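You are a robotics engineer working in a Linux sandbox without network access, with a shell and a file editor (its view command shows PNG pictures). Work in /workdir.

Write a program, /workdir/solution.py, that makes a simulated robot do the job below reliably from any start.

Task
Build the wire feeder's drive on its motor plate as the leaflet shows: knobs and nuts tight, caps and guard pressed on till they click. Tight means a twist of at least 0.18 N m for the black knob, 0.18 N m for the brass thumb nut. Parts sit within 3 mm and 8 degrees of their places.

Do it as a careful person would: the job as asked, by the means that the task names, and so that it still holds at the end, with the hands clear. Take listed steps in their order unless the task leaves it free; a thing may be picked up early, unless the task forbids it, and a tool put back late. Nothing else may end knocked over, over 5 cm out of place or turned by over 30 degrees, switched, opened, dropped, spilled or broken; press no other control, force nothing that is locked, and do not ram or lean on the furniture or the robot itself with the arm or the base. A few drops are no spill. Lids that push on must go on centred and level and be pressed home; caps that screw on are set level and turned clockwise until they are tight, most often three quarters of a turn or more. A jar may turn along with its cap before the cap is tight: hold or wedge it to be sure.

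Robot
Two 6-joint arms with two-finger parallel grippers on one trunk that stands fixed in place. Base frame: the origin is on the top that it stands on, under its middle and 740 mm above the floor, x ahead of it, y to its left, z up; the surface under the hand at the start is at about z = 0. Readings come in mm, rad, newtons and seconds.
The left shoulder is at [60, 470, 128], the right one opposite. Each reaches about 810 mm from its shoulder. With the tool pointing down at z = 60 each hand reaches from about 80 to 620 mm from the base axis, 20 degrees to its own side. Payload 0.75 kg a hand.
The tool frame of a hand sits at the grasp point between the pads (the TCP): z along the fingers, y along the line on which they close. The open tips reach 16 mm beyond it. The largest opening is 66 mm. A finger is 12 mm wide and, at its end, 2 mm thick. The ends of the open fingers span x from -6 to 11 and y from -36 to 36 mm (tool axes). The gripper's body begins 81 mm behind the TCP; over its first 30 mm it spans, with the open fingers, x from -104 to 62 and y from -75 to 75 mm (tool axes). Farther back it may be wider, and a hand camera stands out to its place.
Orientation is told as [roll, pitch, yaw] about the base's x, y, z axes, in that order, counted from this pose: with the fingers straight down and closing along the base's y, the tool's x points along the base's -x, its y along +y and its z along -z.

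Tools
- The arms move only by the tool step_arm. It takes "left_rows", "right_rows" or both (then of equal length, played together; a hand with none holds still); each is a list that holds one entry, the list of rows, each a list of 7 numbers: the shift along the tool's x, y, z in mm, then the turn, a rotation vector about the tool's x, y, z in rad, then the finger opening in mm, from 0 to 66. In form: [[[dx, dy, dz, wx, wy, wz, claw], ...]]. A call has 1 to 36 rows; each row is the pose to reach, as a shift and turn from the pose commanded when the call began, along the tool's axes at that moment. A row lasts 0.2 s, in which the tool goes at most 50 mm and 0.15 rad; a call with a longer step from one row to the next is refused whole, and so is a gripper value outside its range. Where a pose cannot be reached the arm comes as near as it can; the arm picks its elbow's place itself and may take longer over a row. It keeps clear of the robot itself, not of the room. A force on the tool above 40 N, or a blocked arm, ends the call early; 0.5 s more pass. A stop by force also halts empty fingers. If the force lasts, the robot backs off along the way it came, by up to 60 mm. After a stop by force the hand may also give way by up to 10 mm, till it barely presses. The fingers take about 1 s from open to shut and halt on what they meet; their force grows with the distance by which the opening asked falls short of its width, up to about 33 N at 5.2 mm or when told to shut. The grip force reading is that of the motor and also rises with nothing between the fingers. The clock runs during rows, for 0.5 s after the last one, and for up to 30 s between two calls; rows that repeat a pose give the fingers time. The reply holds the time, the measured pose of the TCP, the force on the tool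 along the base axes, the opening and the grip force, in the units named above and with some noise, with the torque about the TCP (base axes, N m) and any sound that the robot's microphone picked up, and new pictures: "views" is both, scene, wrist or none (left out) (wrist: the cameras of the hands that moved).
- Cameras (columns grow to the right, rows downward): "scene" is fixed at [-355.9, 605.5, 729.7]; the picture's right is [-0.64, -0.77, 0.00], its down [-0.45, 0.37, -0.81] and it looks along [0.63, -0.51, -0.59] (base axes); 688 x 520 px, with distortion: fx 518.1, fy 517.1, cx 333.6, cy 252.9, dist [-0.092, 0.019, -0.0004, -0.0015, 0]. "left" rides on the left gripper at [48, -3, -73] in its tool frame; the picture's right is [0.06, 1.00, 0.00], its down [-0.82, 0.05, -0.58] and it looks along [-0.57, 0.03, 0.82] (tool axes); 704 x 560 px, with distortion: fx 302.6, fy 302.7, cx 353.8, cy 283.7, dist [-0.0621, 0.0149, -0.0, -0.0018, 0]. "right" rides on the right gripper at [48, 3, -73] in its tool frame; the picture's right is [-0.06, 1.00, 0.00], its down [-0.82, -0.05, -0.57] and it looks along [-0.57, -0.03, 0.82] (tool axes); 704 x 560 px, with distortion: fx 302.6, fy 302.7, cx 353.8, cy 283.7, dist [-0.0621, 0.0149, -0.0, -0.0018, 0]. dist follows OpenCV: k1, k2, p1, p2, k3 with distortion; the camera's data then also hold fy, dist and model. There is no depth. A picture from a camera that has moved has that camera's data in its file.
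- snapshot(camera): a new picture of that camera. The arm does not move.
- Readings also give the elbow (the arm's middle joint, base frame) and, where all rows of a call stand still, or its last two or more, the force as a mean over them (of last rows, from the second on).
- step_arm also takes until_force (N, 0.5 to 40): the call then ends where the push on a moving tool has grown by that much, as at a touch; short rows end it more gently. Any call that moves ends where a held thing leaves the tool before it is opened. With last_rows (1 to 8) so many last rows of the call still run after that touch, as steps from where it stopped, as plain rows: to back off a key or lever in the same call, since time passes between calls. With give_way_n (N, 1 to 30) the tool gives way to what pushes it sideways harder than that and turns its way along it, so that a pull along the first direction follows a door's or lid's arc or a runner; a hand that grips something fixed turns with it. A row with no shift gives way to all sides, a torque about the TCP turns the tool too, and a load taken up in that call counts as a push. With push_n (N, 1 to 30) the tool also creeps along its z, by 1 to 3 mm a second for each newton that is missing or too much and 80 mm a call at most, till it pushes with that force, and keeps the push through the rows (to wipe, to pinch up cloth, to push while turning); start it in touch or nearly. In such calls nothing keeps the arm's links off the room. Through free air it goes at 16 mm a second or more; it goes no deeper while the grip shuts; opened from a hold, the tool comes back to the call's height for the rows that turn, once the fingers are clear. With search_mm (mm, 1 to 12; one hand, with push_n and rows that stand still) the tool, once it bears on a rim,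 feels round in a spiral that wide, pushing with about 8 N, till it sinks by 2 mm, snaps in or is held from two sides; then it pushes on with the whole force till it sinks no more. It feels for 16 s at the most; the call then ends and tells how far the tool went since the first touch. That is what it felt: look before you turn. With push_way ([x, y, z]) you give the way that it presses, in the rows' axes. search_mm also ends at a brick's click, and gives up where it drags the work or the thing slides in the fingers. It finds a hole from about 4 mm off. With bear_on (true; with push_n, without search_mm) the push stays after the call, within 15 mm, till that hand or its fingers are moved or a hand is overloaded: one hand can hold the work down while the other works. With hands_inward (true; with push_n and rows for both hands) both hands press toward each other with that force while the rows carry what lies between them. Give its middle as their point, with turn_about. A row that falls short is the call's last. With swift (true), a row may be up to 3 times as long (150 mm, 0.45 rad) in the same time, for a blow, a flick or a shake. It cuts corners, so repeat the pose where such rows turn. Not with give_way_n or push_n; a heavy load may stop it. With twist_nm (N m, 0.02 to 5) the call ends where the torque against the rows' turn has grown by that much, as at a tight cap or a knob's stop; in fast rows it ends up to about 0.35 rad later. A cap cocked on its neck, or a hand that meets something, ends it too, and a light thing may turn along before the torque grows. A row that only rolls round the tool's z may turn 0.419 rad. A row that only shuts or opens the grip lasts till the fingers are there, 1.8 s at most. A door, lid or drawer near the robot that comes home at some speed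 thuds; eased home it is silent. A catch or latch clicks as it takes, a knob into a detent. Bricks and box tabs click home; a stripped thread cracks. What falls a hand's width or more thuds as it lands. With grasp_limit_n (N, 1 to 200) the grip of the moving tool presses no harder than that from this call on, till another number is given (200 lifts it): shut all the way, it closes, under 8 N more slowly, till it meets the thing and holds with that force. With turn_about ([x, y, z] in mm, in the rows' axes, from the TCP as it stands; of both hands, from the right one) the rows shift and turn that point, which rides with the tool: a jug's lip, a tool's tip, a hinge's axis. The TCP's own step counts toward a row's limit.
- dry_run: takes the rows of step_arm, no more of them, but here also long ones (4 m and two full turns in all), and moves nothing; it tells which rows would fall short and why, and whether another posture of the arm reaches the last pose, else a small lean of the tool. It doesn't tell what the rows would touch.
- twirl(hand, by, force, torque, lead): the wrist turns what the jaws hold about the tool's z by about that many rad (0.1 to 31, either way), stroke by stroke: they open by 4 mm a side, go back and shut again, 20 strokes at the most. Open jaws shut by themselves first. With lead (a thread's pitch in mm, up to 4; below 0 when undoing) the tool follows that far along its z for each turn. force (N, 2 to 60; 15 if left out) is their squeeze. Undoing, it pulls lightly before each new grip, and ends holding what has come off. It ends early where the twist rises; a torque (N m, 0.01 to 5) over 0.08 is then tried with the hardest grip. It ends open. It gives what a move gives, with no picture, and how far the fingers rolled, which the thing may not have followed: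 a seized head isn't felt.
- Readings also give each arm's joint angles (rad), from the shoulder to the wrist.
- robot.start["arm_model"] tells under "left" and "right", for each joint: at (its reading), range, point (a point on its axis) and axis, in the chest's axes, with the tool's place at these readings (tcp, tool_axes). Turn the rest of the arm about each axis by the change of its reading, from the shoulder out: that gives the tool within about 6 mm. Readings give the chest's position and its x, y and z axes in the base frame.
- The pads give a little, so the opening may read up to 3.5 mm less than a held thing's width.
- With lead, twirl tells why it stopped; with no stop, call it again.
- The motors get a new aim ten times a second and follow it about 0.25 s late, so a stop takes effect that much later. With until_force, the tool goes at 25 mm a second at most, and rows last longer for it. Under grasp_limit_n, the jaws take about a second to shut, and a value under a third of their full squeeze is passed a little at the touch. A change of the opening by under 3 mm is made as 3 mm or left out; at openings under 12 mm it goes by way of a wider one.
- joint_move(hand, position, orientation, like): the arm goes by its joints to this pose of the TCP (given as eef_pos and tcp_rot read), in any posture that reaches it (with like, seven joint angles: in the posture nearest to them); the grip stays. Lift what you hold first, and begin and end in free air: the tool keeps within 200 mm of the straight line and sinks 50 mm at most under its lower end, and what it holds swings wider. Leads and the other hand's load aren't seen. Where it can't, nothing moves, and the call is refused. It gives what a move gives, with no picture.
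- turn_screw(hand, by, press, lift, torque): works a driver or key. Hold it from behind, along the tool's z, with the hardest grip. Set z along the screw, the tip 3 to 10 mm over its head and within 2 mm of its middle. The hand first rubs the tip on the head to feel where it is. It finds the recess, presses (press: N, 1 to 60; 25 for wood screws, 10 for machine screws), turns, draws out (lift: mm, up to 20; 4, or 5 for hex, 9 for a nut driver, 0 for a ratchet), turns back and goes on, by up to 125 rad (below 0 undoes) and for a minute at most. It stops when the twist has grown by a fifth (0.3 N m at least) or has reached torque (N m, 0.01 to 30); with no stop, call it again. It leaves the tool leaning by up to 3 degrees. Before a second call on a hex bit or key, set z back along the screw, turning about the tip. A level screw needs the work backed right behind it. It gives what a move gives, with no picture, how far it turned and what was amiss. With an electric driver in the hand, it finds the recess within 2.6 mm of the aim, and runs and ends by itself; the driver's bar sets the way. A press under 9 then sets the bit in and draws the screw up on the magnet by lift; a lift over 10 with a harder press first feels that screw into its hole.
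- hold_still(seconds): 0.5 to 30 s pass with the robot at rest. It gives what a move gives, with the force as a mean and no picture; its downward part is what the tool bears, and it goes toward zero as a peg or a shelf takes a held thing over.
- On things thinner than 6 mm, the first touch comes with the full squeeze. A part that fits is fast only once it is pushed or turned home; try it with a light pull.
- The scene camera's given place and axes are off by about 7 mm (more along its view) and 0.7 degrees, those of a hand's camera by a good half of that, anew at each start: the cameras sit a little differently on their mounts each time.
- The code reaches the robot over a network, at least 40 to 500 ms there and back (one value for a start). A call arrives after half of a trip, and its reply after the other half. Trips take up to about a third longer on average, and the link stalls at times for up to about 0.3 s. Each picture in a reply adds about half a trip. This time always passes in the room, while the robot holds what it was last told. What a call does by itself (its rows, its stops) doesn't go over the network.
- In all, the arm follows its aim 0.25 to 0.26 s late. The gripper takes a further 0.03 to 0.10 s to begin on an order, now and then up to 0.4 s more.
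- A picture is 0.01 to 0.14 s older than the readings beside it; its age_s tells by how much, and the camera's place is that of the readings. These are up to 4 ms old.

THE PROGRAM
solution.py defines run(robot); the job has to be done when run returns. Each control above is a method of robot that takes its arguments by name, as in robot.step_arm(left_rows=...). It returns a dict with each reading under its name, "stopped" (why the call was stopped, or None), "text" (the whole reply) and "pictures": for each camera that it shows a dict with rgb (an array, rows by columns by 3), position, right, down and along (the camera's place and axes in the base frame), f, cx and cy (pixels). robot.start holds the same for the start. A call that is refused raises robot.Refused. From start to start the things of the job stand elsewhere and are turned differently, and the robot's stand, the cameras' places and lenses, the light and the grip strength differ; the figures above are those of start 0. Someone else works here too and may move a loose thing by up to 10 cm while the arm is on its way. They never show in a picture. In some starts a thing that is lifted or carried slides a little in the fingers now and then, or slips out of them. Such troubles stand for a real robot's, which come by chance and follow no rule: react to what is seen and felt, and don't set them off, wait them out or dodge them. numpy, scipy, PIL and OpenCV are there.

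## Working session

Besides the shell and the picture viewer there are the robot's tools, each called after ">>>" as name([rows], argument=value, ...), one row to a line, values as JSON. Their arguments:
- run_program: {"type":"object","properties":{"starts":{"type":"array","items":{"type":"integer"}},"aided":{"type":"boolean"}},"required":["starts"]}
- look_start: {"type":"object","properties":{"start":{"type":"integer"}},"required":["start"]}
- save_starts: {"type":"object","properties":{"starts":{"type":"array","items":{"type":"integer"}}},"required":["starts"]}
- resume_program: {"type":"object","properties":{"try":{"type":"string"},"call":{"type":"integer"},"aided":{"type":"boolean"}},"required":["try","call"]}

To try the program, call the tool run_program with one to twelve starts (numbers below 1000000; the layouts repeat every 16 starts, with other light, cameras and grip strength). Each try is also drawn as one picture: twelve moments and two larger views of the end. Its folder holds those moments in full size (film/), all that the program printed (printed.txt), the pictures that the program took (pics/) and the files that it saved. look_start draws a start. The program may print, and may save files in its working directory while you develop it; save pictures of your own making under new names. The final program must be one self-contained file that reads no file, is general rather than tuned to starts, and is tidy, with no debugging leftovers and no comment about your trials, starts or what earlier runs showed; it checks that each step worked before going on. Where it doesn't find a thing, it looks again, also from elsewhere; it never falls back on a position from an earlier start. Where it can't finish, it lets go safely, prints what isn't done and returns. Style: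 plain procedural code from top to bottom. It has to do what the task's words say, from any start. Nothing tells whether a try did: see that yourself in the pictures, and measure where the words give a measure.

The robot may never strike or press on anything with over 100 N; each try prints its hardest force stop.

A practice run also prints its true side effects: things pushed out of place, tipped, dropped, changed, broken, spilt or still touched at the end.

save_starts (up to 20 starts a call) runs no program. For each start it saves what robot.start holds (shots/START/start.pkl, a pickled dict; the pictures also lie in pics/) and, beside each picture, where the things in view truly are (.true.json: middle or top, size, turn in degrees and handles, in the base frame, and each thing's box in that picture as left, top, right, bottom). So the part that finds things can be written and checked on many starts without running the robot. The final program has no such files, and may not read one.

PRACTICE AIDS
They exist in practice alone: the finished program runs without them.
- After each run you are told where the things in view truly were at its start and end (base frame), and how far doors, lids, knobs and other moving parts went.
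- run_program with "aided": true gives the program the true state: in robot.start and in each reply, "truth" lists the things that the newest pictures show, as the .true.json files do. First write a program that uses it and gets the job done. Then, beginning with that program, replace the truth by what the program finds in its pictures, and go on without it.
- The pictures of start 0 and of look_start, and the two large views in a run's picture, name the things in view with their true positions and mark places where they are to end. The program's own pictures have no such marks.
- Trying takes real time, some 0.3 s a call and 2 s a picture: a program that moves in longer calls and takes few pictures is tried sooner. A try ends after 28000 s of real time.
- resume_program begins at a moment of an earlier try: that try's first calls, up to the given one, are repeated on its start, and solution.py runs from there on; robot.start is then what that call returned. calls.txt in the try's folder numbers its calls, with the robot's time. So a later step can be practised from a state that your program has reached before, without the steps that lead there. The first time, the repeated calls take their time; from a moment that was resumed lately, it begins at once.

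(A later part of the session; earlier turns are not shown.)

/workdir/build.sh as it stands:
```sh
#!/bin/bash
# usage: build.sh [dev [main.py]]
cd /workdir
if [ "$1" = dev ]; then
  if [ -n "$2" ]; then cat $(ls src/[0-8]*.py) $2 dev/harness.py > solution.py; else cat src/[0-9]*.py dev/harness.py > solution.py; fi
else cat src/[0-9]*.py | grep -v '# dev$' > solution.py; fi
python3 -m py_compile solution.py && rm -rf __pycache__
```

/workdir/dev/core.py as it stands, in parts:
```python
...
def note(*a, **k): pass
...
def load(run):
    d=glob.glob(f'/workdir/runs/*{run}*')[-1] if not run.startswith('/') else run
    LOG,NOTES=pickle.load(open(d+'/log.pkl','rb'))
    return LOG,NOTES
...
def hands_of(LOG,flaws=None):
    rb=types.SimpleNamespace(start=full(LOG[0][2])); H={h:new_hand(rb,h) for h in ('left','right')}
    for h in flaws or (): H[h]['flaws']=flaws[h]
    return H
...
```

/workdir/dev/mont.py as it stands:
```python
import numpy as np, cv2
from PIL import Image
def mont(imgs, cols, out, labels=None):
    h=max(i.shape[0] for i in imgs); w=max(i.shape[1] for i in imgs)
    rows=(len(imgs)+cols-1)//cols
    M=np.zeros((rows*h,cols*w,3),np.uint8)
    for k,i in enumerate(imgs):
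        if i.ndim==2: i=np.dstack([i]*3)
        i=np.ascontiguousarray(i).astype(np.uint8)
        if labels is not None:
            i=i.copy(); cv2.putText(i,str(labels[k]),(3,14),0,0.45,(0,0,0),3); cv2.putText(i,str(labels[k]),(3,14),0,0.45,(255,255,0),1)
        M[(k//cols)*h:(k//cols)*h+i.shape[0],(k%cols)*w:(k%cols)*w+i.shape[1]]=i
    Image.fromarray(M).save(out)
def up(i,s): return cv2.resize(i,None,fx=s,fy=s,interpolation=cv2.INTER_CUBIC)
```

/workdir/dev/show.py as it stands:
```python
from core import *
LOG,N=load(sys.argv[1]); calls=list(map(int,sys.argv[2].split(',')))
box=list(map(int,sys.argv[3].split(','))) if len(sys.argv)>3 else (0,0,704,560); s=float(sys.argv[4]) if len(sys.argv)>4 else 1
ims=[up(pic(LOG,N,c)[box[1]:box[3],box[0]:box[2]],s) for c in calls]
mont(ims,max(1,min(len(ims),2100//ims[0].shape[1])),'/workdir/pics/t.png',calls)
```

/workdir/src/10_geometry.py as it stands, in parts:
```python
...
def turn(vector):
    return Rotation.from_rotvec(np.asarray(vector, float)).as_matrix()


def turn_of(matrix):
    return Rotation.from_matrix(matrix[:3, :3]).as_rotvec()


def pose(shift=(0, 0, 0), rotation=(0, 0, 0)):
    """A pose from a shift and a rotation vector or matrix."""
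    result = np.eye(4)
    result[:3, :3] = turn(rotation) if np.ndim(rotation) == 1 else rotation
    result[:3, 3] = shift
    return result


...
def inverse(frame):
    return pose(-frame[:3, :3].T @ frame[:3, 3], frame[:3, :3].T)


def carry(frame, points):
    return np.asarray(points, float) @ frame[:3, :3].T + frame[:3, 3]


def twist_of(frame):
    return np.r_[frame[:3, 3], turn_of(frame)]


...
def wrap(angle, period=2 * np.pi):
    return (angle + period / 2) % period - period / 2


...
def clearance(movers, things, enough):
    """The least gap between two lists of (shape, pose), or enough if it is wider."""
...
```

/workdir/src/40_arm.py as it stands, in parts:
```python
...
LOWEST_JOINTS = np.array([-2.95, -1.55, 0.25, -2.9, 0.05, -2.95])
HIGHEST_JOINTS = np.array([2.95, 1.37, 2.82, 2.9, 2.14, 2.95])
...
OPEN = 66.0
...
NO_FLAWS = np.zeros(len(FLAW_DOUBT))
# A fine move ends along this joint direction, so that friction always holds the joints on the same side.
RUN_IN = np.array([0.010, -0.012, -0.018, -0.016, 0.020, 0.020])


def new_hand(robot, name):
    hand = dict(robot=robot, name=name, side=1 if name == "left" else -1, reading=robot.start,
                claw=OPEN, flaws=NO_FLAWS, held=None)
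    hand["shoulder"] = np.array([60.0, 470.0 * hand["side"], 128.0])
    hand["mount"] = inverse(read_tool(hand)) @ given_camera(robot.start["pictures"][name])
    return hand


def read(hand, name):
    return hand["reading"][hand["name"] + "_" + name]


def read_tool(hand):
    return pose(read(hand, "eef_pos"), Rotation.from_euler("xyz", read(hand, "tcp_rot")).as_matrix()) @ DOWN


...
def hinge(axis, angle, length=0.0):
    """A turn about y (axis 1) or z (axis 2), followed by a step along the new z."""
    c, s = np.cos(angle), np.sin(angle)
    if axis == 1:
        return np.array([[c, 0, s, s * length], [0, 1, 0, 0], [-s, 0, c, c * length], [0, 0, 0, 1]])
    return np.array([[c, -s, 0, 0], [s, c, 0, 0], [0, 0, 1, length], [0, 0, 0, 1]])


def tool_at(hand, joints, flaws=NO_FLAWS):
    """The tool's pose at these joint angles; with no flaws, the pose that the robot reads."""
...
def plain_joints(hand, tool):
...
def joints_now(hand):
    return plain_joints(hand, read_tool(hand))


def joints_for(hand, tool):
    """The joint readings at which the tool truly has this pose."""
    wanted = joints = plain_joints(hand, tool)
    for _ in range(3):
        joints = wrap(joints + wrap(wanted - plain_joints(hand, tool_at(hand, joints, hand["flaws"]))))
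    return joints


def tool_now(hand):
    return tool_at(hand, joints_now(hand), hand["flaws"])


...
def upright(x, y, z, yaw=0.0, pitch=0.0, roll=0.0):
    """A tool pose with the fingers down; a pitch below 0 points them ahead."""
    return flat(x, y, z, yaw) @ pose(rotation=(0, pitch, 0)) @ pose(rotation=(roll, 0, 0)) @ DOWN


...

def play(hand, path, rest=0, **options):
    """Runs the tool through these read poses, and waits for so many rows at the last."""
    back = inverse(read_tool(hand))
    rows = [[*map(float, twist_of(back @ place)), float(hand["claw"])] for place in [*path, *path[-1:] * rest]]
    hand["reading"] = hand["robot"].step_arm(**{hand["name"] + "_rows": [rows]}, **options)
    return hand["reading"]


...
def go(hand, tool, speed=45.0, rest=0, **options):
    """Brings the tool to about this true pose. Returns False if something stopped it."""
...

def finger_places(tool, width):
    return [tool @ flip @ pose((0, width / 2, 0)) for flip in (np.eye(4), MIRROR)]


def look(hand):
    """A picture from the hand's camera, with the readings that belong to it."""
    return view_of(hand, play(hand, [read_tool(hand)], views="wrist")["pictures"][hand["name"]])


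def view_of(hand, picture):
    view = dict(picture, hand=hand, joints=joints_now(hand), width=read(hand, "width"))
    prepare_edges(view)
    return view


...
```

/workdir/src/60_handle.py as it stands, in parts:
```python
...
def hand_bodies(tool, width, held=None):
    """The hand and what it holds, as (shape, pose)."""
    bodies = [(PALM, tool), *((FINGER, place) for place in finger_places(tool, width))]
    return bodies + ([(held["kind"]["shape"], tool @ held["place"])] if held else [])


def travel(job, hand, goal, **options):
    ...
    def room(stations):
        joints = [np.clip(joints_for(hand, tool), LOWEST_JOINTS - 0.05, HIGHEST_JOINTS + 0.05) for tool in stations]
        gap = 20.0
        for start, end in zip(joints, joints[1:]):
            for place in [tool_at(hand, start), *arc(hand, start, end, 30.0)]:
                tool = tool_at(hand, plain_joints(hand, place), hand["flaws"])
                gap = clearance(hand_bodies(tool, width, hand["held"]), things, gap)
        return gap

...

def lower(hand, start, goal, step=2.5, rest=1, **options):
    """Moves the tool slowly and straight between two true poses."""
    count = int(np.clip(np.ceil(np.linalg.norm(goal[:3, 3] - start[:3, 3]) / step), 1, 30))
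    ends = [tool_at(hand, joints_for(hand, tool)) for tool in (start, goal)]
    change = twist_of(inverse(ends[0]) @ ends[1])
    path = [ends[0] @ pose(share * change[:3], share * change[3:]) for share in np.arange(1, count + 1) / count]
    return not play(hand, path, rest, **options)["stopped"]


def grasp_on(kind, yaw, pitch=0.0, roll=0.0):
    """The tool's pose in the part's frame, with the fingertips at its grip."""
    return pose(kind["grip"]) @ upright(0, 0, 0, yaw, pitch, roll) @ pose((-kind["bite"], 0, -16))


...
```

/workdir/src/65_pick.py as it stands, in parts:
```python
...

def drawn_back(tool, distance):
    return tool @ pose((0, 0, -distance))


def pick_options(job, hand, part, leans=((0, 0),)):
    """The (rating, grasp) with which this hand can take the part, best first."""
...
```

```bash
cd /workdir/dev && python3 - <<'E'
from core import *
np.set_printoptions(suppress=True, precision=1, linewidth=200)
LOG,N=load('016_'); H=hands_of(LOG); h=H['left']
X=[(n,a) for n,a,k in N if a[0]=='x']
h['reading']=LOG[X[0][0]-2][2]; base=joints_now(h); j0=np.array(read(h,'joint angles'))[[0,1,3,4,5,6]]; print(base.tolist(),j0.tolist())
for n,a in X:
    r=LOG[n-1][2]; h['reading']=r; j=np.array(a[4])[[0,1,3,4,5,6]]
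    print(a[1].ljust(6),round(a[2][0]/0.01,2),'e',((a[2]-(j-j0))*1000).round().astype(int),'pos err',read_tool(h)[:3,3]-tool_at(h,base+a[2])[:3,3],'fk-read',tool_at(h,j+base-j0)[:3,3]-read_tool(h)[:3,3],turn_of(read_tool(h)@inverse(tool_at(h,base+a[2])))*1000)
E
```

```text
[-0.9007930400506813, 0.9863286841022909, 0.3878961481055953, 0.0015722368003149468, 1.783293589979467, 0.09652630914447802] [0.901, 0.791, 0.586, -0.002, 1.782, -0.096]
up     0.25 e [ 2 -4 -1 -4  3 14] pos err [ 0.  -1.  -3.1] fk-read [-0.2  0.3  0.4] [ 4.4 -1.6 -2.7]
up     0.5 e [ 5 -7  6 -8  1 20] pos err [-0.1 -2.2 -2.6] fk-read [-0.   0.4  0.5] [ 4.7 -5.8 -1.3]
up     0.75 e [ 14 -10  -3 -23  13  36] pos err [ 0.9 -2.6 -7.5] fk-read [-1.6 -1.1  1. ] [ 2.1  0.1 -6.8]
up     1.0 e [ 16 -13  -8 -27  11  41] pos err [  0.2  -2.1 -10.3] fk-read [-1.9 -1.3  0.9] [12.4  2.3 -3.4]
up     1.25 e [ 22 -16  -1 -38   8  48] pos err [ -0.   -2.6 -10.1] fk-read [-2.1 -1.6  0.9] [9.8 4.7 2.1]
up     1.5 e [ 26 -19   2 -43   2  63] pos err [ -0.3  -2.2 -10.7] fk-read [-3.4 -2.5  0.9] [14.4  6.9 -5.3]
up     1.75 e [ 34 -22   4 -54   2  70] pos err [  0.3  -1.9 -11.4] fk-read [-5.2 -4.4  0.8] [14.9 10.1 -1.7]
up     2.0 e [ 36 -25  14 -60   2  84] pos err [  0.8  -3.4 -10.7] fk-read [-4.9 -4.2  1.1] [10.9  3.6 -5.1]
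up     2.25 e [ 44 -28   7 -71   7  92] pos err [  2.2  -3.1 -13.8] fk-read [-7.7 -5.9  0.8] [10.9  7.8 -1.5]
up     2.5 e [ 48 -31  16 -77  -4  99] pos err [  1.1  -2.5 -13.7] fk-read [-8.2 -6.5  1.5] [20.4 11.9  1.2]
up     2.75 e [ 55 -34  18 -88  -4 113] pos err [  1.3  -2.6 -14.3] fk-read [-9.1 -7.7  1.3] [17.  14.1 -3.1]
up     3.0 e [ 58 -37  28 -92  -8 119] pos err [  1.8  -3.2 -12.6] fk-read [-10.2  -8.3   0.6] [16.5  7.7  0.7]
down   2.88 e [ 57 -28  12 -90  -1 118] pos err [  1.8  -2.6 -12.8] fk-read [-10.4  -8.    0.9] [14.1 10.4 -2.2]
down   2.75 e [ 56 -20  -7 -88  11 116] pos err [  1.6  -2.1 -13.4] fk-read [-10.3  -8.    0.7] [10.1 10.  -4.1]
down   2.62 e [ 54 -17  -4 -86  10 113] pos err [  1.7  -1.9 -11.9] fk-read [-10.1  -8.    1.2] [ 7.  10.1 -6. ]
down   2.5 e [ 53 -16  -2 -80   6 111] pos err [  2.1  -0.6 -10.2] fk-read [-11.4  -9.    1. ] [ 9.4  8.8 -6.8]
down   2.38 e [ 52 -14  -5 -78   9 108] pos err [ 2.4 -0.4 -9.7] fk-read [-11.2  -9.2   0.5] [ 5.5  8.3 -8.7]
down   2.25 e [ 50 -11  -5 -73   7  97] pos err [ 2.5  0.2 -8. ] fk-read [-11.6  -9.2   0.8] [ 7.5  5.7 -1.5]
down   2.12 e [ 48  -9 -12 -71  14  94] pos err [ 2.7 -0.1 -9.7] fk-read [-11.3  -9.    1. ] [ 5.2  6.3 -3.3]
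down   2.0 e [ 47  -8 -12 -69  14  92] pos err [ 3.   0.1 -8.1] fk-read [-11.5  -9.    0.3] [ 1.3  5.9 -5.2]
down   1.88 e [ 46  -6 -10 -65   9  90] pos err [ 2.8  1.2 -6.6] fk-read [-11.8  -9.5   0.3] [ 3.5  6.9 -7. ]
down   1.75 e [ 43  -5  -3 -61   4  84] pos err [ 2.6  1.4 -3.9] fk-read [-11.   -8.9   0.5] [-0.5  6.5 -6.8]
down   1.62 e [ 37  -3   4 -54   2  75] pos err [ 2.6  0.3 -0.7] fk-read [-9.5 -7.2 -0. ] [-3.3 -1.4 -3.5]
down   1.5 e [ 36   0 -12 -52  14  72] pos err [ 2.4  0.6 -4.8] fk-read [-9.1 -7.4  1.3] [-3.2  3.1 -5.3]
down   1.38 e [ 35   2 -18 -50  17  70] pos err [ 2.7  0.9 -5.2] fk-read [-9.2 -7.4  0.9] [-4.6  4.3 -7.1]
down   1.25 e [ 31   3 -15 -45  16  56] pos err [ 2.4  0.4 -4. ] fk-read [-7.9 -6.   1.1] [-5.2  2.4  0.1]
down   1.12 e [ 29   5 -26 -41  22  54] pos err [ 2.6  1.  -5.9] fk-read [-8.3 -6.6  0.7] [-3.   3.5 -1.6]
down   1.0 e [ 26   6 -25 -35  20  51] pos err [ 2.3  1.1 -4.5] fk-read [-7.8 -6.   0.5] [-3.1  0.8 -5.4]
down   0.88 e [ 23   8 -23 -33  22  48] pos err [ 1.9  0.7 -3.1] fk-read [-6.  -5.1  0.5] [-7.1  0.5 -7.1]
down   0.75 e [ 21   5 -12 -30  12  36] pos err [ 1.5  0.9 -1.1] fk-read [-5.4 -4.6  0.2] [-7.4  0.   0.2]
down   0.62 e [ 19   7 -10 -28  10  32] pos err [2.  1.  0.3] fk-read [-5.6 -4.5  0.3] [-10.4   0.2  -1.5]
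down   0.5 e [ 14   7  -8 -17   8  27] pos err [1.7 0.9 0.6] fk-read [-4.9 -3.8  0.9] [-4.2 -3.1 -3.3]
down   0.38 e [ 13   5  -6 -15   5  24] pos err [ 1.6  0.9 -0. ] fk-read [-4.7 -3.5  0.8] [-4.7 -1.3 -4.9]
down   0.25 e [ 10   6  -3 -13   7  22] pos err [2.2 0.7 1.3] fk-read [-3.9 -2.9  0.9] [-8.6 -1.6 -6.6]
down   0.12 e [  8   6  -6 -11  12  20] pos err [2.6 0.2 0.9] fk-read [-3.7 -2.7  0.3] [-12.5  -1.9  -8.3]
down   0.0 e [ 2  7 -6  1 10  7] pos err [2.  0.1 2.2] fk-read [-2.4 -1.6 -0.1] [-8.5 -9.  -1. ]
cyc1   0.0 e [ 4  4 -7  0 10  9] pos err [ 2.3  0.6 -1.1] fk-read [-3.5 -2.7  1.2] [-4.2 -2.7 -3. ]
cyc1   0.0 e [ 6  0  0 -5  4 12] pos err [ 2.   0.6 -0.7] fk-read [-3.3 -2.7  0.7] [-5.2  2.6 -6.9]
cyc1   0.0 e [  4   0 -23   1  21   5] pos err [ 2.6  1.  -7.2] fk-read [-3.9 -3.2  0.4] [ 3.6 -0.1 -0. ]
cyc1   0.0 e [ 2  0 -2  1  5 14] pos err [ 1.7  0.5 -0.8] fk-read [-2.3 -1.9  0.2] [-2.3 -3.8 -8. ]
cyc1   0.0 e [ 6  0 -2 -5  5  9] pos err [ 2.   0.7 -1.2] fk-read [-3.4 -2.7  0.6] [-6.1  2.  -0.9]
cyc2.5 0.0 e [ 6  2 -4 -5  5  9] pos err [ 1.6  1.  -0.5] fk-read [-3.2 -2.7  0.4] [-6.1  2.  -2.9]
cyc2.5 0.0 e [  4   6 -18  -2  17   7] pos err [ 1.8  0.6 -2.6] fk-read [-2.8 -2.2  0.6] [-3.4 -2.2 -3. ]
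cyc2.5 0.0 e [ 6  9 -7 -5  9 14] pos err [2.1 0.8 2. ] fk-read [-3.6 -2.7  0.9] [-10.9  -3.4  -8. ]
cyc2.5 0.0 e [ 4  4  1  1  5 12] pos err [2.5 0.3 1.5] fk-read [-3.7 -2.6  1. ] [-6.5 -6.5 -6. ]
cyc2.5 0.0 e [ 6  6 -4 -5  5  9] pos err [2.  0.6 1.2] fk-read [-3.6 -2.2  0.9] [-8.6  0.4 -2.9]
lin    0.0 e [ 6  4 -7 -4  7  7] pos err [ 1.4  0.9 -0.6] fk-read [-3.2 -2.7  0.7] [-5.   0.4 -2. ]
lin    0.0 e [  6  11 -14  -4  21  12] pos err [2.6 0.  0.1] fk-read [-3.4 -3.   1.8] [-15.6  -5.3  -5. ]
lin    0.0 e [ 6  9 -7 -4 10  9] pos err [2.3 1.  2.3] fk-read [-3.8 -3.1  0.6] [-10.9  -3.4  -1. ]
lin    0.0 e [ 6  7 -7 -4  7  9] pos err [1.6 1.2 1.3] fk-read [-3.4 -2.9  0.5] [-8.1 -0.4 -0.9]
lin    0.0 e [ 4  6  1  0  7 10] pos err [2.6 0.1 2.5] fk-read [-3.5 -2.5  1.1] [-10.7  -9.3  -5. ]
jump   0.0 e [ 4 -3 15 -7 -2  7] pos err [ 1.4 -1.2  2.2] fk-read [-0.9 -0.7  0.5] [-11.4   1.   -2.9]
jump   0.0 e [-3  2 12 -4  0  2] pos err [-0.9 -2.6  4. ] fk-read [3.8 2.8 0.6] [-12.9  -5.9  -5. ]
jump   0.0 e [ 0  0  8 -7  2 10] pos err [ 0.1 -1.8  1.5] fk-read [1.9 1.5 0.8] [-10.3  -0.6  -9.9]
jump   0.0 e [-1 11  1  0  4 10] pos err [-0.1 -0.9  5.4] fk-read [0.9 0.8 0.9] [-11.6  -9.8 -10. ]
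jump   0.0 e [  2  13 -23  -5  21  10] pos err [-0.  -0.7 -0.5] fk-read [0.3 0.2 0.8] [-10.9  -3.4  -8. ]
```

```bash
cd /workdir && grep -h "STOPPED" runs/013_start0/said.txt | head -1; python3 - <<'E'
import sys; sys.path.insert(0,'dev')
from core import *
LOG,N=load('013_start0'); print(LOG[85][2]['text']); print(list(LOG[85][2]))
E
cat > dev/main6.py <<'E'

def run(robot):
    for name in ('left', 'right'):
        hand = new_hand(robot, name); s = hand['side']
        go(hand, upright(330, 400 * s, 250))
        for r in (220, 330, 420, 490, 545):
            go(hand, upright(60 + r * 0.7, s * (470 - r * 0.714), 140, -s * 0.8))
            base = plain_joints(hand, upright(60 + r * 0.7, s * (470 - r * 0.714), 105, -s * 0.8))
            cmd = [read_tool(hand)]
            def send(deltas, tag):
                path = [tool_at(hand, base + np.array(d)) for d in deltas]
                back = inverse(cmd[0]); cmd[0] = path[-1]
                hand['reading'] = robot.step_arm(**{name + '_rows': [[[*map(float, twist_of(back @ p)), 66.0] for p in path]]})
                note('x', name, r, tag, base, np.array(deltas[-1]) - (joints_now(hand) - base), read(hand, 'contact_force'))
            U = np.array([0.015, -0.04, -0.035, -0.02, 0.04, 0.02])
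            send([U * k for k in (1.5, 2, 1.5, 1.0, 0.75, 0.5, 0.25, 0)], 'down')
            for k in range(2):
                send([U * k for k in (0.5, 1.0, 1.25, 1.5, 1.75, 2.0)], 'up')
                send([U * k for k in (1.5, 1.0, 0.75, 0.5, 0.25, 0)], 'down')
        go(hand, upright(330, 450 * s, 200))
E
./build.sh dev dev/main6.py
```

```text
[85] STOPPED step_arm stopped in row 19 (left hand): the force on the tool changed by as much as was asked; the commanded pose now lies on the row's line, as far along as t
t: 224.8
left_eef_pos: [255.3, 137.2, 82.2]
left_tcp_rot: [-0.068, 0.046, -1.021]
left_contact_force: [-2.1, 1.8, 1.4]
left_moment: [-0.02, -0.03, 0.01]
left_width: 14.8
left_grip_force: 32.5
left_joint angles: [1.005, 0.218, 0.0, 1.789, 0.073, 1.183, -0.045]
left_elbow: [125.9, 366.1, 408.1]
right_eef_pos: [316.9, -454.3, 195.6]
right_tcp_rot: [0.024, 0.047, -0.014]
right_contact_force: [0.9, 0.0, 0.4]
right_moment: [0.0, 0.03, -0.01]
right_width: 66.0
right_grip_force: 0.0
right_joint angles: [0.04, -0.298, 0.0, 1.993, 0.028, 1.494, 0.051]
right_elbow: [29.0, -471.1, 432.2]
left joints allow a turn about the tool's z of: [2.967, -2.967]
chest position: [-0.1, 0.1, 128.1]
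chest axes: [[1.0, 0.0, 0.0], [0.0, 1.0, 0.0], [0.0, 0.0, 1.0]]
stopped in row 19 (left hand): the force on the tool changed by as much as was asked; the commanded pose now lies on the row's line, as far along as the tool got
['stopped', 'text', 't', 'left_eef_pos', 'left_tcp_rot', 'left_contact_force', 'left_moment', 'left_width', 'left_grip_force', 'left_joint angles', 'left_elbow', 'right_eef_pos', 'right_tcp_rot', 'right_contact_force', 'right_moment', 'right_width', 'right_grip_force', 'right_joint angles', 'right_elbow', "left joints allow a turn about the tool's z of", 'chest position', 'chest axes', 'stopped in row 19 (left hand)', 'truth', 'pictures']
```

>>> run_program(starts=[0,3,5], aided=true)

```text
start 0: the program ran to its end; ended at 133 s after 64 calls; force stops 0; side effects: none; picture: runs/018_start0/film.png
truly, at the start (base frame, mm): brass pinion middle [460.0, 466.0, 10.0], turned 3.0 degrees; blue inlet guide middle [431.0, 142.0, 14.0], turned 4.0 degrees; black middle guide middle [147.0, -109.0, 14.0], turned 175.0 degrees; brass outlet guide middle [181.0, -347.0, 14.0], turned -5.0 degrees; white gear middle [270.0, 351.0, 11.0], turned -32.0 degrees; yellow drive roll middle [378.0, 271.0, 6.0], turned 135.0 degrees; green pressure arm middle [483.0, 351.0, 16.0], turned -175.0 degrees; silver pressure roll middle [163.0, 234.0, 6.0], turned 1.0 degrees; white gear middle [189.0, -190.0, 11.0], turned -33.0 degrees; yellow drive roll middle [204.0, -97.0, 6.0], turned 17.0 degrees; green pressure arm middle [488.0, -270.0, 16.0], turned 56.0 degrees; silver pressure roll middle [278.0, -214.0, 6.0], turned -61.0 degrees; black knob middle [453.0, -28.0, 14.0], turned 66.0 degrees; red cap middle [450.0, 83.0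, 7.0], turned 43.0 degrees; brass thumb nut middle [408.0, 445.0, 9.0], turned 134.0 degrees; black knob middle [368.0, -112.0, 14.0], turned 6.0 degrees
truly, at the end (base frame, mm): brass pinion middle [460.0, 466.0, 10.0], turned 3.0 degrees; blue inlet guide middle [431.0, 142.0, 14.0], turned 4.0 degrees; black middle guide middle [147.0, -109.0, 14.0], turned 175.0 degrees; brass outlet guide middle [181.0, -347.0, 14.0], turned -5.0 degrees; white gear middle [270.0, 351.0, 11.0], turned -32.0 degrees; yellow drive roll middle [378.0, 271.0, 6.0], turned 135.0 degrees; green pressure arm middle [483.0, 351.0, 16.0], turned -175.0 degrees; silver pressure roll middle [163.0, 234.0, 6.0], turned 1.0 degrees; white gear middle [189.0, -190.0, 11.0], turned -33.0 degrees; yellow drive roll middle [204.0, -97.0, 6.0], turned 17.0 degrees; green pressure arm middle [488.0, -270.0, 16.0], turned 56.0 degrees; silver pressure roll middle [278.0, -214.0, 6.0], turned -61.0 degrees; black knob middle [453.0, -28.0, 14.0], turned 66.0 degrees; red cap middle [450.0, 83.0, 7.0], turned 43.0 degrees; brass thumb nut middle [408.0, 445.0, 9.0], turned 134.0 degrees; black knob middle [368.0, -112.0, 14.0], turned 6.0 degrees
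cpu 0

start 3: the program ran to its end; ended at 143 s after 64 calls; force stops 0; side effects: none; picture: runs/018_start3/film.png
truly, at the start (base frame, mm): brass pinion middle [410.0, 355.0, 10.0], turned 70.0 degrees; blue inlet guide middle [117.0, 197.0, 14.0], turned 52.0 degrees; black middle guide middle [435.0, -315.0, 14.0], turned 75.0 degrees; brass outlet guide middle [235.0, -358.0, 14.0], turned -37.0 degrees; white gear middle [258.0, 246.0, 11.0], turned 159.0 degrees; yellow drive roll middle [407.0, -9.0, 6.0], turned -130.0 degrees; green pressure arm middle [398.0, -100.0, 16.0], turned -114.0 degrees; silver pressure roll middle [309.0, 67.0, 6.0], turned -155.0 degrees; white gear middle [377.0, -345.0, 11.0], turned -91.0 degrees; yellow drive roll middle [361.0, -443.0, 6.0], turned -33.0 degrees; green pressure arm middle [228.0, -430.0, 16.0], turned -135.0 degrees; silver pressure roll middle [81.0, -149.0, 6.0], turned -151.0 degrees; black knob middle [426.0, 164.0, 14.0], turned -61.0 degrees; red cap middle [108.0, 249.0, 7.0], turned -145.0 degrees; brass thumb nut middle [324.0, 1.0, 9.0], turned -116.0 degrees; black knob middle [225.0, -229.0, 14.0], turned -125.0 degrees
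truly, at the end (base frame, mm): brass pinion middle [410.0, 355.0, 10.0], turned 70.0 degrees; blue inlet guide middle [117.0, 197.0, 14.0], turned 52.0 degrees; black middle guide middle [435.0, -315.0, 14.0], turned 75.0 degrees; brass outlet guide middle [235.0, -358.0, 14.0], turned -37.0 degrees; white gear middle [258.0, 246.0, 11.0], turned 159.0 degrees; yellow drive roll middle [407.0, -9.0, 6.0], turned -130.0 degrees; green pressure arm middle [398.0, -100.0, 16.0], turned -114.0 degrees; silver pressure roll middle [309.0, 67.0, 6.0], turned -155.0 degrees; white gear middle [377.0, -345.0, 11.0], turned -91.0 degrees; yellow drive roll middle [361.0, -443.0, 6.0], turned -33.0 degrees; green pressure arm middle [228.0, -430.0, 16.0], turned -135.0 degrees; silver pressure roll middle [81.0, -149.0, 6.0], turned -151.0 degrees; black knob middle [426.0, 164.0, 14.0], turned -61.0 degrees; red cap middle [108.0, 249.0, 7.0], turned -145.0 degrees; brass thumb nut middle [324.0, 1.0, 9.0], turned -116.0 degrees; black knob middle [225.0, -229.0, 14.0], turned -125.0 degrees
cpu 0

start 5: the program ran to its end; ended at 126 s after 64 calls; force stops 0; side effects: none; picture: runs/018_start5/film.png
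truly, at the start (base frame, mm): brass pinion middle [297.0, 55.0, 10.0], turned 81.0 degrees; blue inlet guide middle [367.0, 325.0, 14.0], turned 133.0 degrees; black middle guide middle [160.0, -336.0, 14.0], turned -136.0 degrees; brass outlet guide middle [121.0, -22.0, 14.0], turned -98.0 degrees; white gear middle [326.0, 226.0, 11.0], turned 178.0 degrees; yellow drive roll middle [230.0, 236.0, 6.0], turned -54.0 degrees; green pressure arm middle [51.0, 161.0, 16.0], turned -85.0 degrees; silver pressure roll middle [365.0, 159.0, 6.0], turned 142.0 degrees; white gear middle [480.0, -192.0, 11.0], turned 153.0 degrees; yellow drive roll middle [353.0, -487.0, 6.0], turned 107.0 degrees; green pressure arm middle [255.0, -552.0, 16.0], turned -114.0 degrees; silver pressure roll middle [142.0, -253.0, 6.0], turned -83.0 degrees; black knob middle [477.0, 48.0, 14.0], turned 16.0 degrees; red cap middle [357.0, 87.0, 7.0], turned -61.0 degrees; brass thumb nut middle [588.0, 190.0, 9.0], turned 127.0 degrees; black knob middle [386.0, -37.0, 14.0], turned -13.0 degrees
truly, at the end (base frame, mm): brass pinion middle [297.0, 55.0, 10.0], turned 81.0 degrees; blue inlet guide middle [367.0, 325.0, 14.0], turned 133.0 degrees; black middle guide middle [160.0, -336.0, 14.0], turned -136.0 degrees; brass outlet guide middle [121.0, -22.0, 14.0], turned -98.0 degrees; white gear middle [326.0, 226.0, 11.0], turned 178.0 degrees; yellow drive roll middle [230.0, 236.0, 6.0], turned -54.0 degrees; green pressure arm middle [51.0, 161.0, 16.0], turned -85.0 degrees; silver pressure roll middle [365.0, 159.0, 6.0], turned 142.0 degrees; white gear middle [480.0, -192.0, 11.0], turned 153.0 degrees; yellow drive roll middle [353.0, -487.0, 6.0], turned 107.0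 degrees; green pressure arm middle [255.0, -552.0, 16.0], turned -114.0 degrees; silver pressure roll middle [142.0, -253.0, 6.0], turned -83.0 degrees; black knob middle [477.0, 48.0, 14.0], turned 16.0 degrees; red cap middle [357.0, 87.0, 7.0], turned -61.0 degrees; brass thumb nut middle [588.0, 190.0, 9.0], turned 127.0 degrees; black knob middle [386.0, -37.0, 14.0], turned -13.0 degrees
cpu 0
```

```bash
cd /workdir/dev && python3 - <<'E'
from core import *
np.set_printoptions(suppress=True, precision=0, linewidth=200)
S=np.array([1,-1,-1,-1,1,1])
for r in ('018_start0','018_start3','018_start5'):
    X=[a[1:] for n,a,k in load(r)[1] if a[0]=='x']
    for i in range(0,len(X),5):
        e=np.array([x[4] for x in X[i:i+5]])*1000*S
        F=np.array([x[5] for x in X[i:i+5]])
        print(r[4:],X[i][0][0],X[i][1],'slack',(e[[1,3]].mean(0)-e[[2,4]].mean(0)).round().astype(int),'rep down',(e[4]-e[2]).round().astype(int),'up',(e[3]-e[1]).round().astype(int),'Fz',F[:,2])
E
```

```text
start0 l 220 slack [ 8 16 15  6  8  7] rep down [ 6 -3  0  0 -1  6] up [-1  4  2  1  4 -2] Fz [ 2. -2.  1. -2.  2.]
start0 l 330 slack [11 23 12  9  3  6] rep down [ 0 -2  2 -1  0  4] up [-6  1 -5 -8 -6 -9] Fz [ 1. -2.  1. -1.  0.]
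start0 l 420 slack [10 29  9  6 -2  7] rep down [-5  0  5 -4  5 -8] up [-2 -4 -2  2  0 -2] Fz [ 1. -2.  1. -1.  1.]
start0 l 490 slack [ 8 30 12  6  1  6] rep down [-2 -1  1 -5  0 -5] up [ 2 -2  3  1  0  0] Fz [ 1. -2.  2. -2.  1.]
start0 l 545 slack [ 9 27 14  9  5  8] rep down [-4 -5  8 -3  5  1] up [ 0  4  4 -1 -2 -4] Fz [ 1.  1. -0. -1.  1.]
start0 r 220 slack [ 5 11 17  5  6  4] rep down [ 0  3  1 -2  3 -3] up [ 0 -1  4 -1  8  1] Fz [ 2. -1.  1. -2.  1.]
start0 r 330 slack [ 3 22 16  3 10 -2] rep down [ 1  0  6  0 10 -1] up [1 3 3 7 5 0] Fz [ 1. -2.  1. -4.  1.]
start0 r 420 slack [ 4 26 13  7  4  6] rep down [ 1  3 -6  2 -6  1] up [2 0 4 1 2 1] Fz [ 1. -2.  2. -2.  1.]
start0 r 490 slack [ 6 35  5  5  0  6] rep down [0 2 2 4 2 4] up [ -3   1  -3  -2  -1 -11] Fz [ 2. -2.  1. -1.  1.]
start0 r 545 slack [ 6 35  6  5  1 12] rep down [ 1  4 -4 -2 -4 -3] up [-3 -4  5 -4  5 -3] Fz [ 1. -2.  1. -2.  1.]
start3 l 220 slack [11 13 13  8  1  8] rep down [-1 -4  4  0  3  0] up [4 1 2 5 3 6] Fz [ 1. -1.  0. -2.  2.]
start3 l 330 slack [ 5 21 15  3  3  2] rep down [1 1 1 2 6 4] up [-5  5 -4 -2 -2  0] Fz [ 1. -2.  1. -1.  2.]
start3 l 420 slack [ 3 27 12  0  4  3] rep down [ 6  1 -4  1 -3  6] up [-1  2 -4  2 -4 -1] Fz [ 1. -2.  1. -1.  1.]
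start3 l 490 slack [ 6 37  3  5 -5 14] rep down [ 0 -1 -5  2 -3 -1] up [ 2 -4  3  1  0  0] Fz [ 1. -2.  1. -1.  2.]
start3 l 545 slack [ 5 30 15  6  2  5] rep down [ 3 -4  7  5  9 -3] up [-1 -5  4 -1  9 -3] Fz [-0. -2.  1. -1.  0.]
start3 r 220 slack [11 14 16  7  6  9] rep down [ 1 -3  3  0 -2 -1] up [ 0  4 -3 -3  1 -1] Fz [ 2. -1.  1. -2.  1.]
start3 r 330 slack [10 19 16 11  7  8] rep down [ 0 -2  1  3 -1  0] up [ 2  0 -1  0 -2  2] Fz [ 2. -2.  2. -2.  1.]
start3 r 420 slack [10 27 16 12  8 10] rep down [-1  1 -3 -1 -3 -2] up [0 0 1 0 5 2] Fz [ 1. -1.  1. -2.  2.]
start3 r 490 slack [ 4 30 17  3  8  8] rep down [ 3 -9 16  7 11  4] up [0 0 1 1 3 0] Fz [ 1. -2.  2. -2.  2.]
start3 r 545 slack [ 4 32 18  7  9  8] rep down [ 0 -8 13  2  7  3] up [-3 -2  6 -4  1 -2] Fz [ 0. -2.  1. -2.  1.]
start5 l 220 slack [ 8 14 15  8  3  4] rep down [-2 -3  0 -2 -2 -1] up [-5 -4  1 -6 -2 -4] Fz [ 2. -1.  1. -1.  1.]
start5 l 330 slack [ 9 23 10  9  4  6] rep down [ -6  -1   2  -4   2 -11] up [ 2  3 -1  5 -2  9] Fz [ 2. -2.  1. -1.  0.]
start5 l 420 slack [ 6 28 11  7  1  3] rep down [ 3  3 -5  2 -3  3] up [  1   7 -11   2 -10   2] Fz [ 2. -2.  1. -2.  2.]
start5 l 490 slack [ 6 33  8  8  3  9] rep down [ 0  0  1  1  0 -1] up [ 2  4 -4  4 -1  4] Fz [ 1. -1.  1. -1.  1.]
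start5 l 545 slack [ 5 38  0  5 -3  6] rep down [ -1 -10  16  -2  10  -1] up [-1 -5  9 -2  9  3] Fz [ 2.  1. -0. -1.  1.]
start5 r 220 slack [ 6 16 13  6  2  2] rep down [ 3 -1  3  3  3  7] up [ 6 -5  0  4  0  4] Fz [ 1. -1.  2. -3.  1.]
start5 r 330 slack [ 6 22 13  2  0  1] rep down [-5 -1  0  0 -1 -7] up [ -4   3  -3  -1  -6 -10] Fz [ 2. -1.  1. -3.  2.]
start5 r 420 slack [11 25 15  9  3 11] rep down [0 1 1 1 1 2] up [ 0 -2  0 -3 -1  1] Fz [ 1. -2.  1. -2.  1.]
start5 r 490 slack [10 27 17  7  8  8] rep down [-4  1 -6 -2 -6 -4] up [ 1  5  0  0  1 10] Fz [ 1. -0.  1. -2.  2.]
start5 r 545 slack [ 5 32 14  6  5  8] rep down [-2 -6  8 -2  7  4] up [ 2 -4  7 -2  5  3] Fz [ 1. -1.  0. -1.  1.]
```

```bash
cd /workdir/dev && grep -A2 "^\[421\]\|^\[521\]\|^\[1072\]" ../runs/015_start0/said.txt | grep "^\[421\]\|^\[521\]\|^\[1072\]" | cut -c1-120; python3 show.py 015_start0 419,421,521,528,664,666,673,723 200,100,520,380 1.6
```

```text
[421]   held [ 1.84  1.7  -0.06  1.02 -0.53  0.19] 0.39
[421]   plate [ 0.51 -0.49 -0.06  0.13  0.05 -0.17] 0.64
[421]   offset [ 2.48  2.29  8.39  0.99 -0.65 -0.13]
[521]   held [ 1.67  2.39  2.31  1.95 -1.42  0.5 ] 0.59
[521]   plate [ 0.29 -0.72 -0.07  0.1  -0.17 -0.04] 0.61
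[521]   offset [ 3.27  3.09 11.98  2.22 -2.01  0.04]
[1072]   plate [-0.29  0.56  0.59 -0.07  0.15 -0.13] 0.5
[1072]   inspect orange gear guard [ 0.13  0.08 31.69 -0.44  0.46  0.1 ] 0.4
```

View /workdir/pics/t.png

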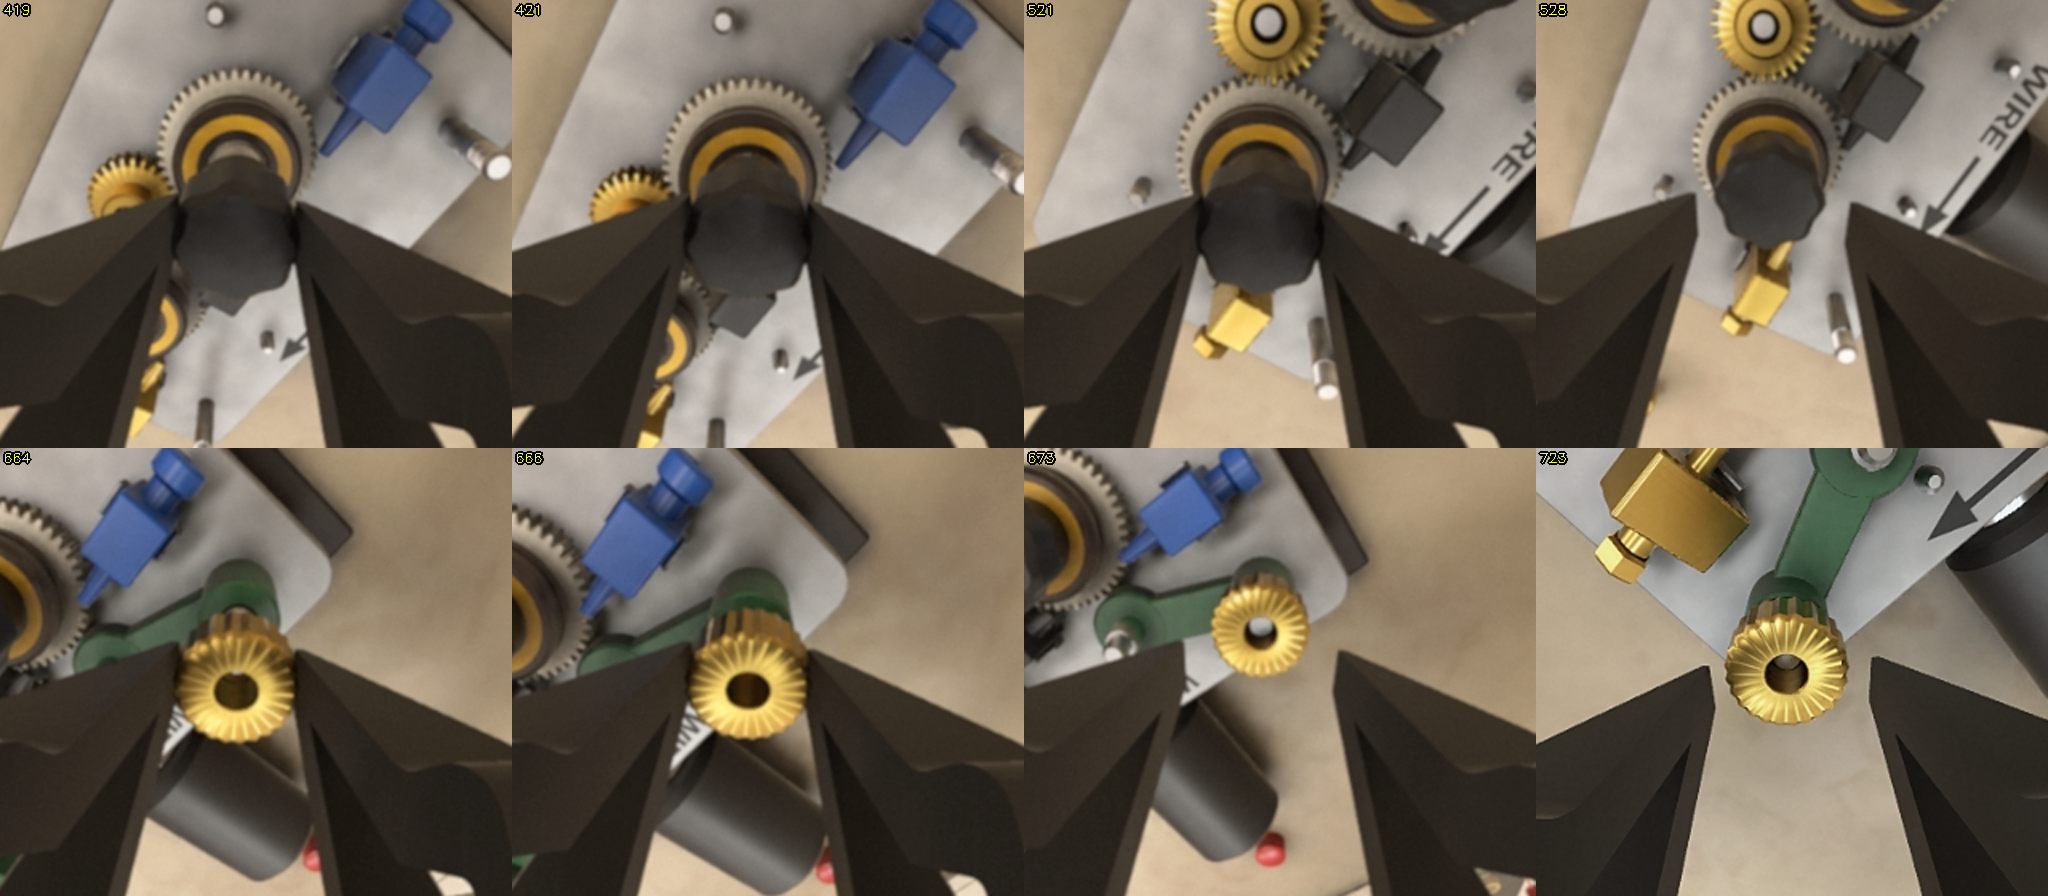

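```bash
cd /workdir && grep "plate \[" runs/015_start0/said.txt | sed -n '14,26p' | cut -c1-90; python3 - <<'E'
s=open('src/40_arm.py').read()
s=s.replace('''# A fine move ends along this joint direction, so that friction always holds the joints on the same side.
RUN_IN = np.array([0.010, -0.012, -0.018, -0.016, 0.020, 0.020])
''','''# A fine move starts this far from its goal, so that friction always holds the joints on the same side.
RUN_IN = np.array([0.007, -0.012, -0.014, -0.012, 0.016, 0.010])
''')
s=s.replace('''                claw=OPEN, flaws=NO_FLAWS, held=None)''','''                claw=OPEN, flaws=NO_FLAWS, held=None, backed=np.zeros(6), heard="")''')
a=s.index('def play(hand'); b=s.index('def finger_places')
s=s[:a]+'''def between(start, goal, count):
    """So many poses in even steps from one pose to another."""
    change = twist_of(inverse(start) @ goal)
    return [start @ pose(share * change[:3], share * change[3:]) for share in np.arange(1, count + 1) / count]


def aim_for(hand, joints):
    """The pose to ask for to get these joint readings: joints that back off have to be led by their slack."""
    reach = np.hypot(*(tool_at(hand, joints)[:2, 3] - hand["shoulder"][:2]))
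    slack = np.sign(RUN_IN) * (0.007, 0.032 * min(reach / 500, 1), 0.013, 0.006, 0.004, 0.006)
    return tool_at(hand, joints + hand["backed"] * slack)


def send(hand, rows, **options):
    """Plays these rows (shift and turn) with the hand's opening. False if something stopped them."""
    rows = [[*map(float, row), float(hand["claw"])] for row in rows]
    hand["reading"] = hand["robot"].step_arm(**{hand["name"] + "_rows": [rows]}, **options)
    hand["heard"] += str(hand["reading"].get("heard", ""))
    return not hand["reading"]["stopped"]


def still(count=1):
    return np.zeros((count, 6))


def play(hand, path, rest=0, **options):
    """Runs the arm through these joint readings, and waits for so many rows at the last."""
    joints = joints_now(hand)
    aims = [aim_for(hand, joints)]
    for before, after in zip([joints, *path], path):
        hand["backed"] = np.clip(hand["backed"] + np.sign(RUN_IN) * wrap(after - before) / 0.004, 0, 1)
        aim = aim_for(hand, after)
        step = twist_of(inverse(aims[-1]) @ aim)
        aims += between(aims[-1], aim, 1 + int(max(np.linalg.norm(step[:3]) / 49.5, np.linalg.norm(step[3:]) / 0.149)))
    aims += aims[-1:] * rest
    return all(send(hand, [twist_of(inverse(aims[first]) @ aim) for aim in aims[first + 1:first + 37]], **options)
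               for first in range(0, len(aims) - 1, 36))


def arc(hand, start, goal, speed):
    """Joint readings on the way between two; the tool swings round the shoulder and eases in and out."""
    ends = [hinge(2, -joints[0]) @ pose(-hand["shoulder"]) @ tool_at(hand, joints * (1, 1, 1, 1, 1, 0))
            for joints in (start, goal)]
    change, swing = turn_of(inverse(ends[0]) @ ends[1]), goal - start
    length = np.linalg.norm(ends[1][:3, 3] - ends[0][:3, 3]) + abs(swing[0]) * max(abs(end[0, 3]) for end in ends)
    angle = np.linalg.norm(change) + abs(swing[0] - swing[5]) + 0.5 * abs(swing[0])
    count = int(np.ceil(1.3 * max(length / speed, angle / 0.135, 0.5)))
    even = np.arange(1, count + 1) / count
    return [plain_joints(hand, pose(hand["shoulder"]) @ hinge(2, start[0] + share * swing[0])
                         @ pose((1 - share) * ends[0][:3, 3] + share * ends[1][:3, 3], ends[0][:3, :3] @ turn(share * change))
                         @ hinge(2, start[5] + share * swing[5])) for share in even - 0.045 * np.sin(2 * np.pi * even)]


def joints_within(hand, tool):
    return np.clip(joints_for(hand, tool), LOWEST_JOINTS - 0.05, HIGHEST_JOINTS + 0.05)


def go(hand, tool, speed=42.0, rest=0):
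    """Brings the tool to about this true pose. False if something stopped it."""
    return play(hand, arc(hand, joints_now(hand), joints_within(hand, tool), speed), rest)


def glide(hand, tool, step=2.5, rest=1, **options):
    """Moves the tool slowly and straight to this true pose. False if something stopped it."""
    ends = read_tool(hand), tool_at(hand, joints_within(hand, tool))
    change = twist_of(inverse(ends[0]) @ ends[1])
    count = 1 + int(max(np.linalg.norm(change[:3]), 100 * np.linalg.norm(change[3:])) / step)
    return play(hand, [plain_joints(hand, place) for place in between(*ends, count)], rest, **options)


def side_miss(hand, tool, points):
    """How far these points of the tool's frame are, at worst, beside where they would be with the tool at this pose."""
    return np.linalg.norm((carry(tool_now(hand), points) - carry(tool, points))[:, :2], axis=1).max()


def settle(hand, tool, within, tries, points=((0, 0, 16),)):
    """Brings the tool to this true pose, from a little above, until the points are within so many mm of their places."""
    goal = joints_for(hand, tool)
    for attempt in range(tries):
        if side_miss(hand, tool, points) < within * (1 + 0.15 * attempt) and abs(tool_now(hand)[2, 3] - tool[2, 3]) < 2.5:
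            break
        path = arc(hand, joints_now(hand), goal + RUN_IN, 25.0) + [goal + share * RUN_IN for share in (1, 0.7, 0.45, 0.2, 0)]
        if not play(hand, path, rest=1):
            return False
    return True


def set_claw(hand, width, **options):
    hand["claw"] = float(np.clip(width, 0, OPEN))
    send(hand, still(), **options)
    return read(hand, "width")


'''+s[b:]
s=s.replace('''    return view_of(hand, play(hand, [read_tool(hand)], views="wrist")["pictures"][hand["name"]])''','''    send(hand, still(), views="wrist")
    return view_of(hand, hand["reading"]["pictures"][hand["name"]])''')
s+='''

def drawn_back(tool, distance):
    return tool @ pose((0, 0, -distance))
'''
open('src/40_arm.py','w').write(s)

s=open('src/60_handle.py').read()
s=s.replace('''        joints = [np.clip(joints_for(hand, tool), LOWEST_JOINTS - 0.05, HIGHEST_JOINTS + 0.05) for tool in stations]
        gap = 20.0
        for start, end in zip(joints, joints[1:]):
            for place in [tool_at(hand, start), *arc(hand, start, end, 30.0)]:
                tool = tool_at(hand, plain_joints(hand, place), hand["flaws"])
                gap = clearance(hand_bodies(tool, width, hand["held"]), things, gap)
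''','''        ends = [joints_within(hand, tool) for tool in stations]
        gap = 20.0
        for start, end in zip(ends, ends[1:]):
            for joints in [start, *arc(hand, start, end, 30.0)]:
                gap = clearance(hand_bodies(tool_at(hand, joints, hand["flaws"]), width, hand["held"]), things, gap)
''')
a=s.index('def lower(hand'); b=s.index('def grasp_on')
s=s[:a]+s[b:]
open('src/60_handle.py','w').write(s)
E
```

```text
[377]   plate [-0.04 -0.79 -0.19  0.05 -0.04 -0.09] 0.65
[413]   plate [ 0.33 -0.22 -0.34  0.07  0.26 -0.12] 0.6
[416]   plate [ 0.54 -0.3  -0.11  0.14  0.16 -0.16] 0.6
[419]   plate [ 0.59 -0.46 -0.05  0.1   0.18 -0.09] 0.61
[421]   plate [ 0.51 -0.49 -0.06  0.13  0.05 -0.17] 0.64
[428]   plate [ 0.2  -0.11  0.02  0.14  0.21  0.08] 0.61
[508]   plate [ 0.19 -0.46  0.07  0.2  -0.1   0.12] 0.59
[513]   plate [ 0.36 -0.4  -0.06  0.23 -0.04  0.  ] 0.6
[519]   plate [ 0.4  -0.41 -0.02  0.21 -0.05 -0.04] 0.6
[521]   plate [ 0.29 -0.72 -0.07  0.1  -0.17 -0.04] 0.61
[528]   plate [ 0.03 -0.39 -0.24  0.18 -0.04  0.08] 0.61
[546]   plate [-0.01  0.17  0.51 -0.13  0.03 -0.09] 0.64
[550]   plate [-0.17  0.04  0.61 -0.15  0.   -0.03] 0.65
```

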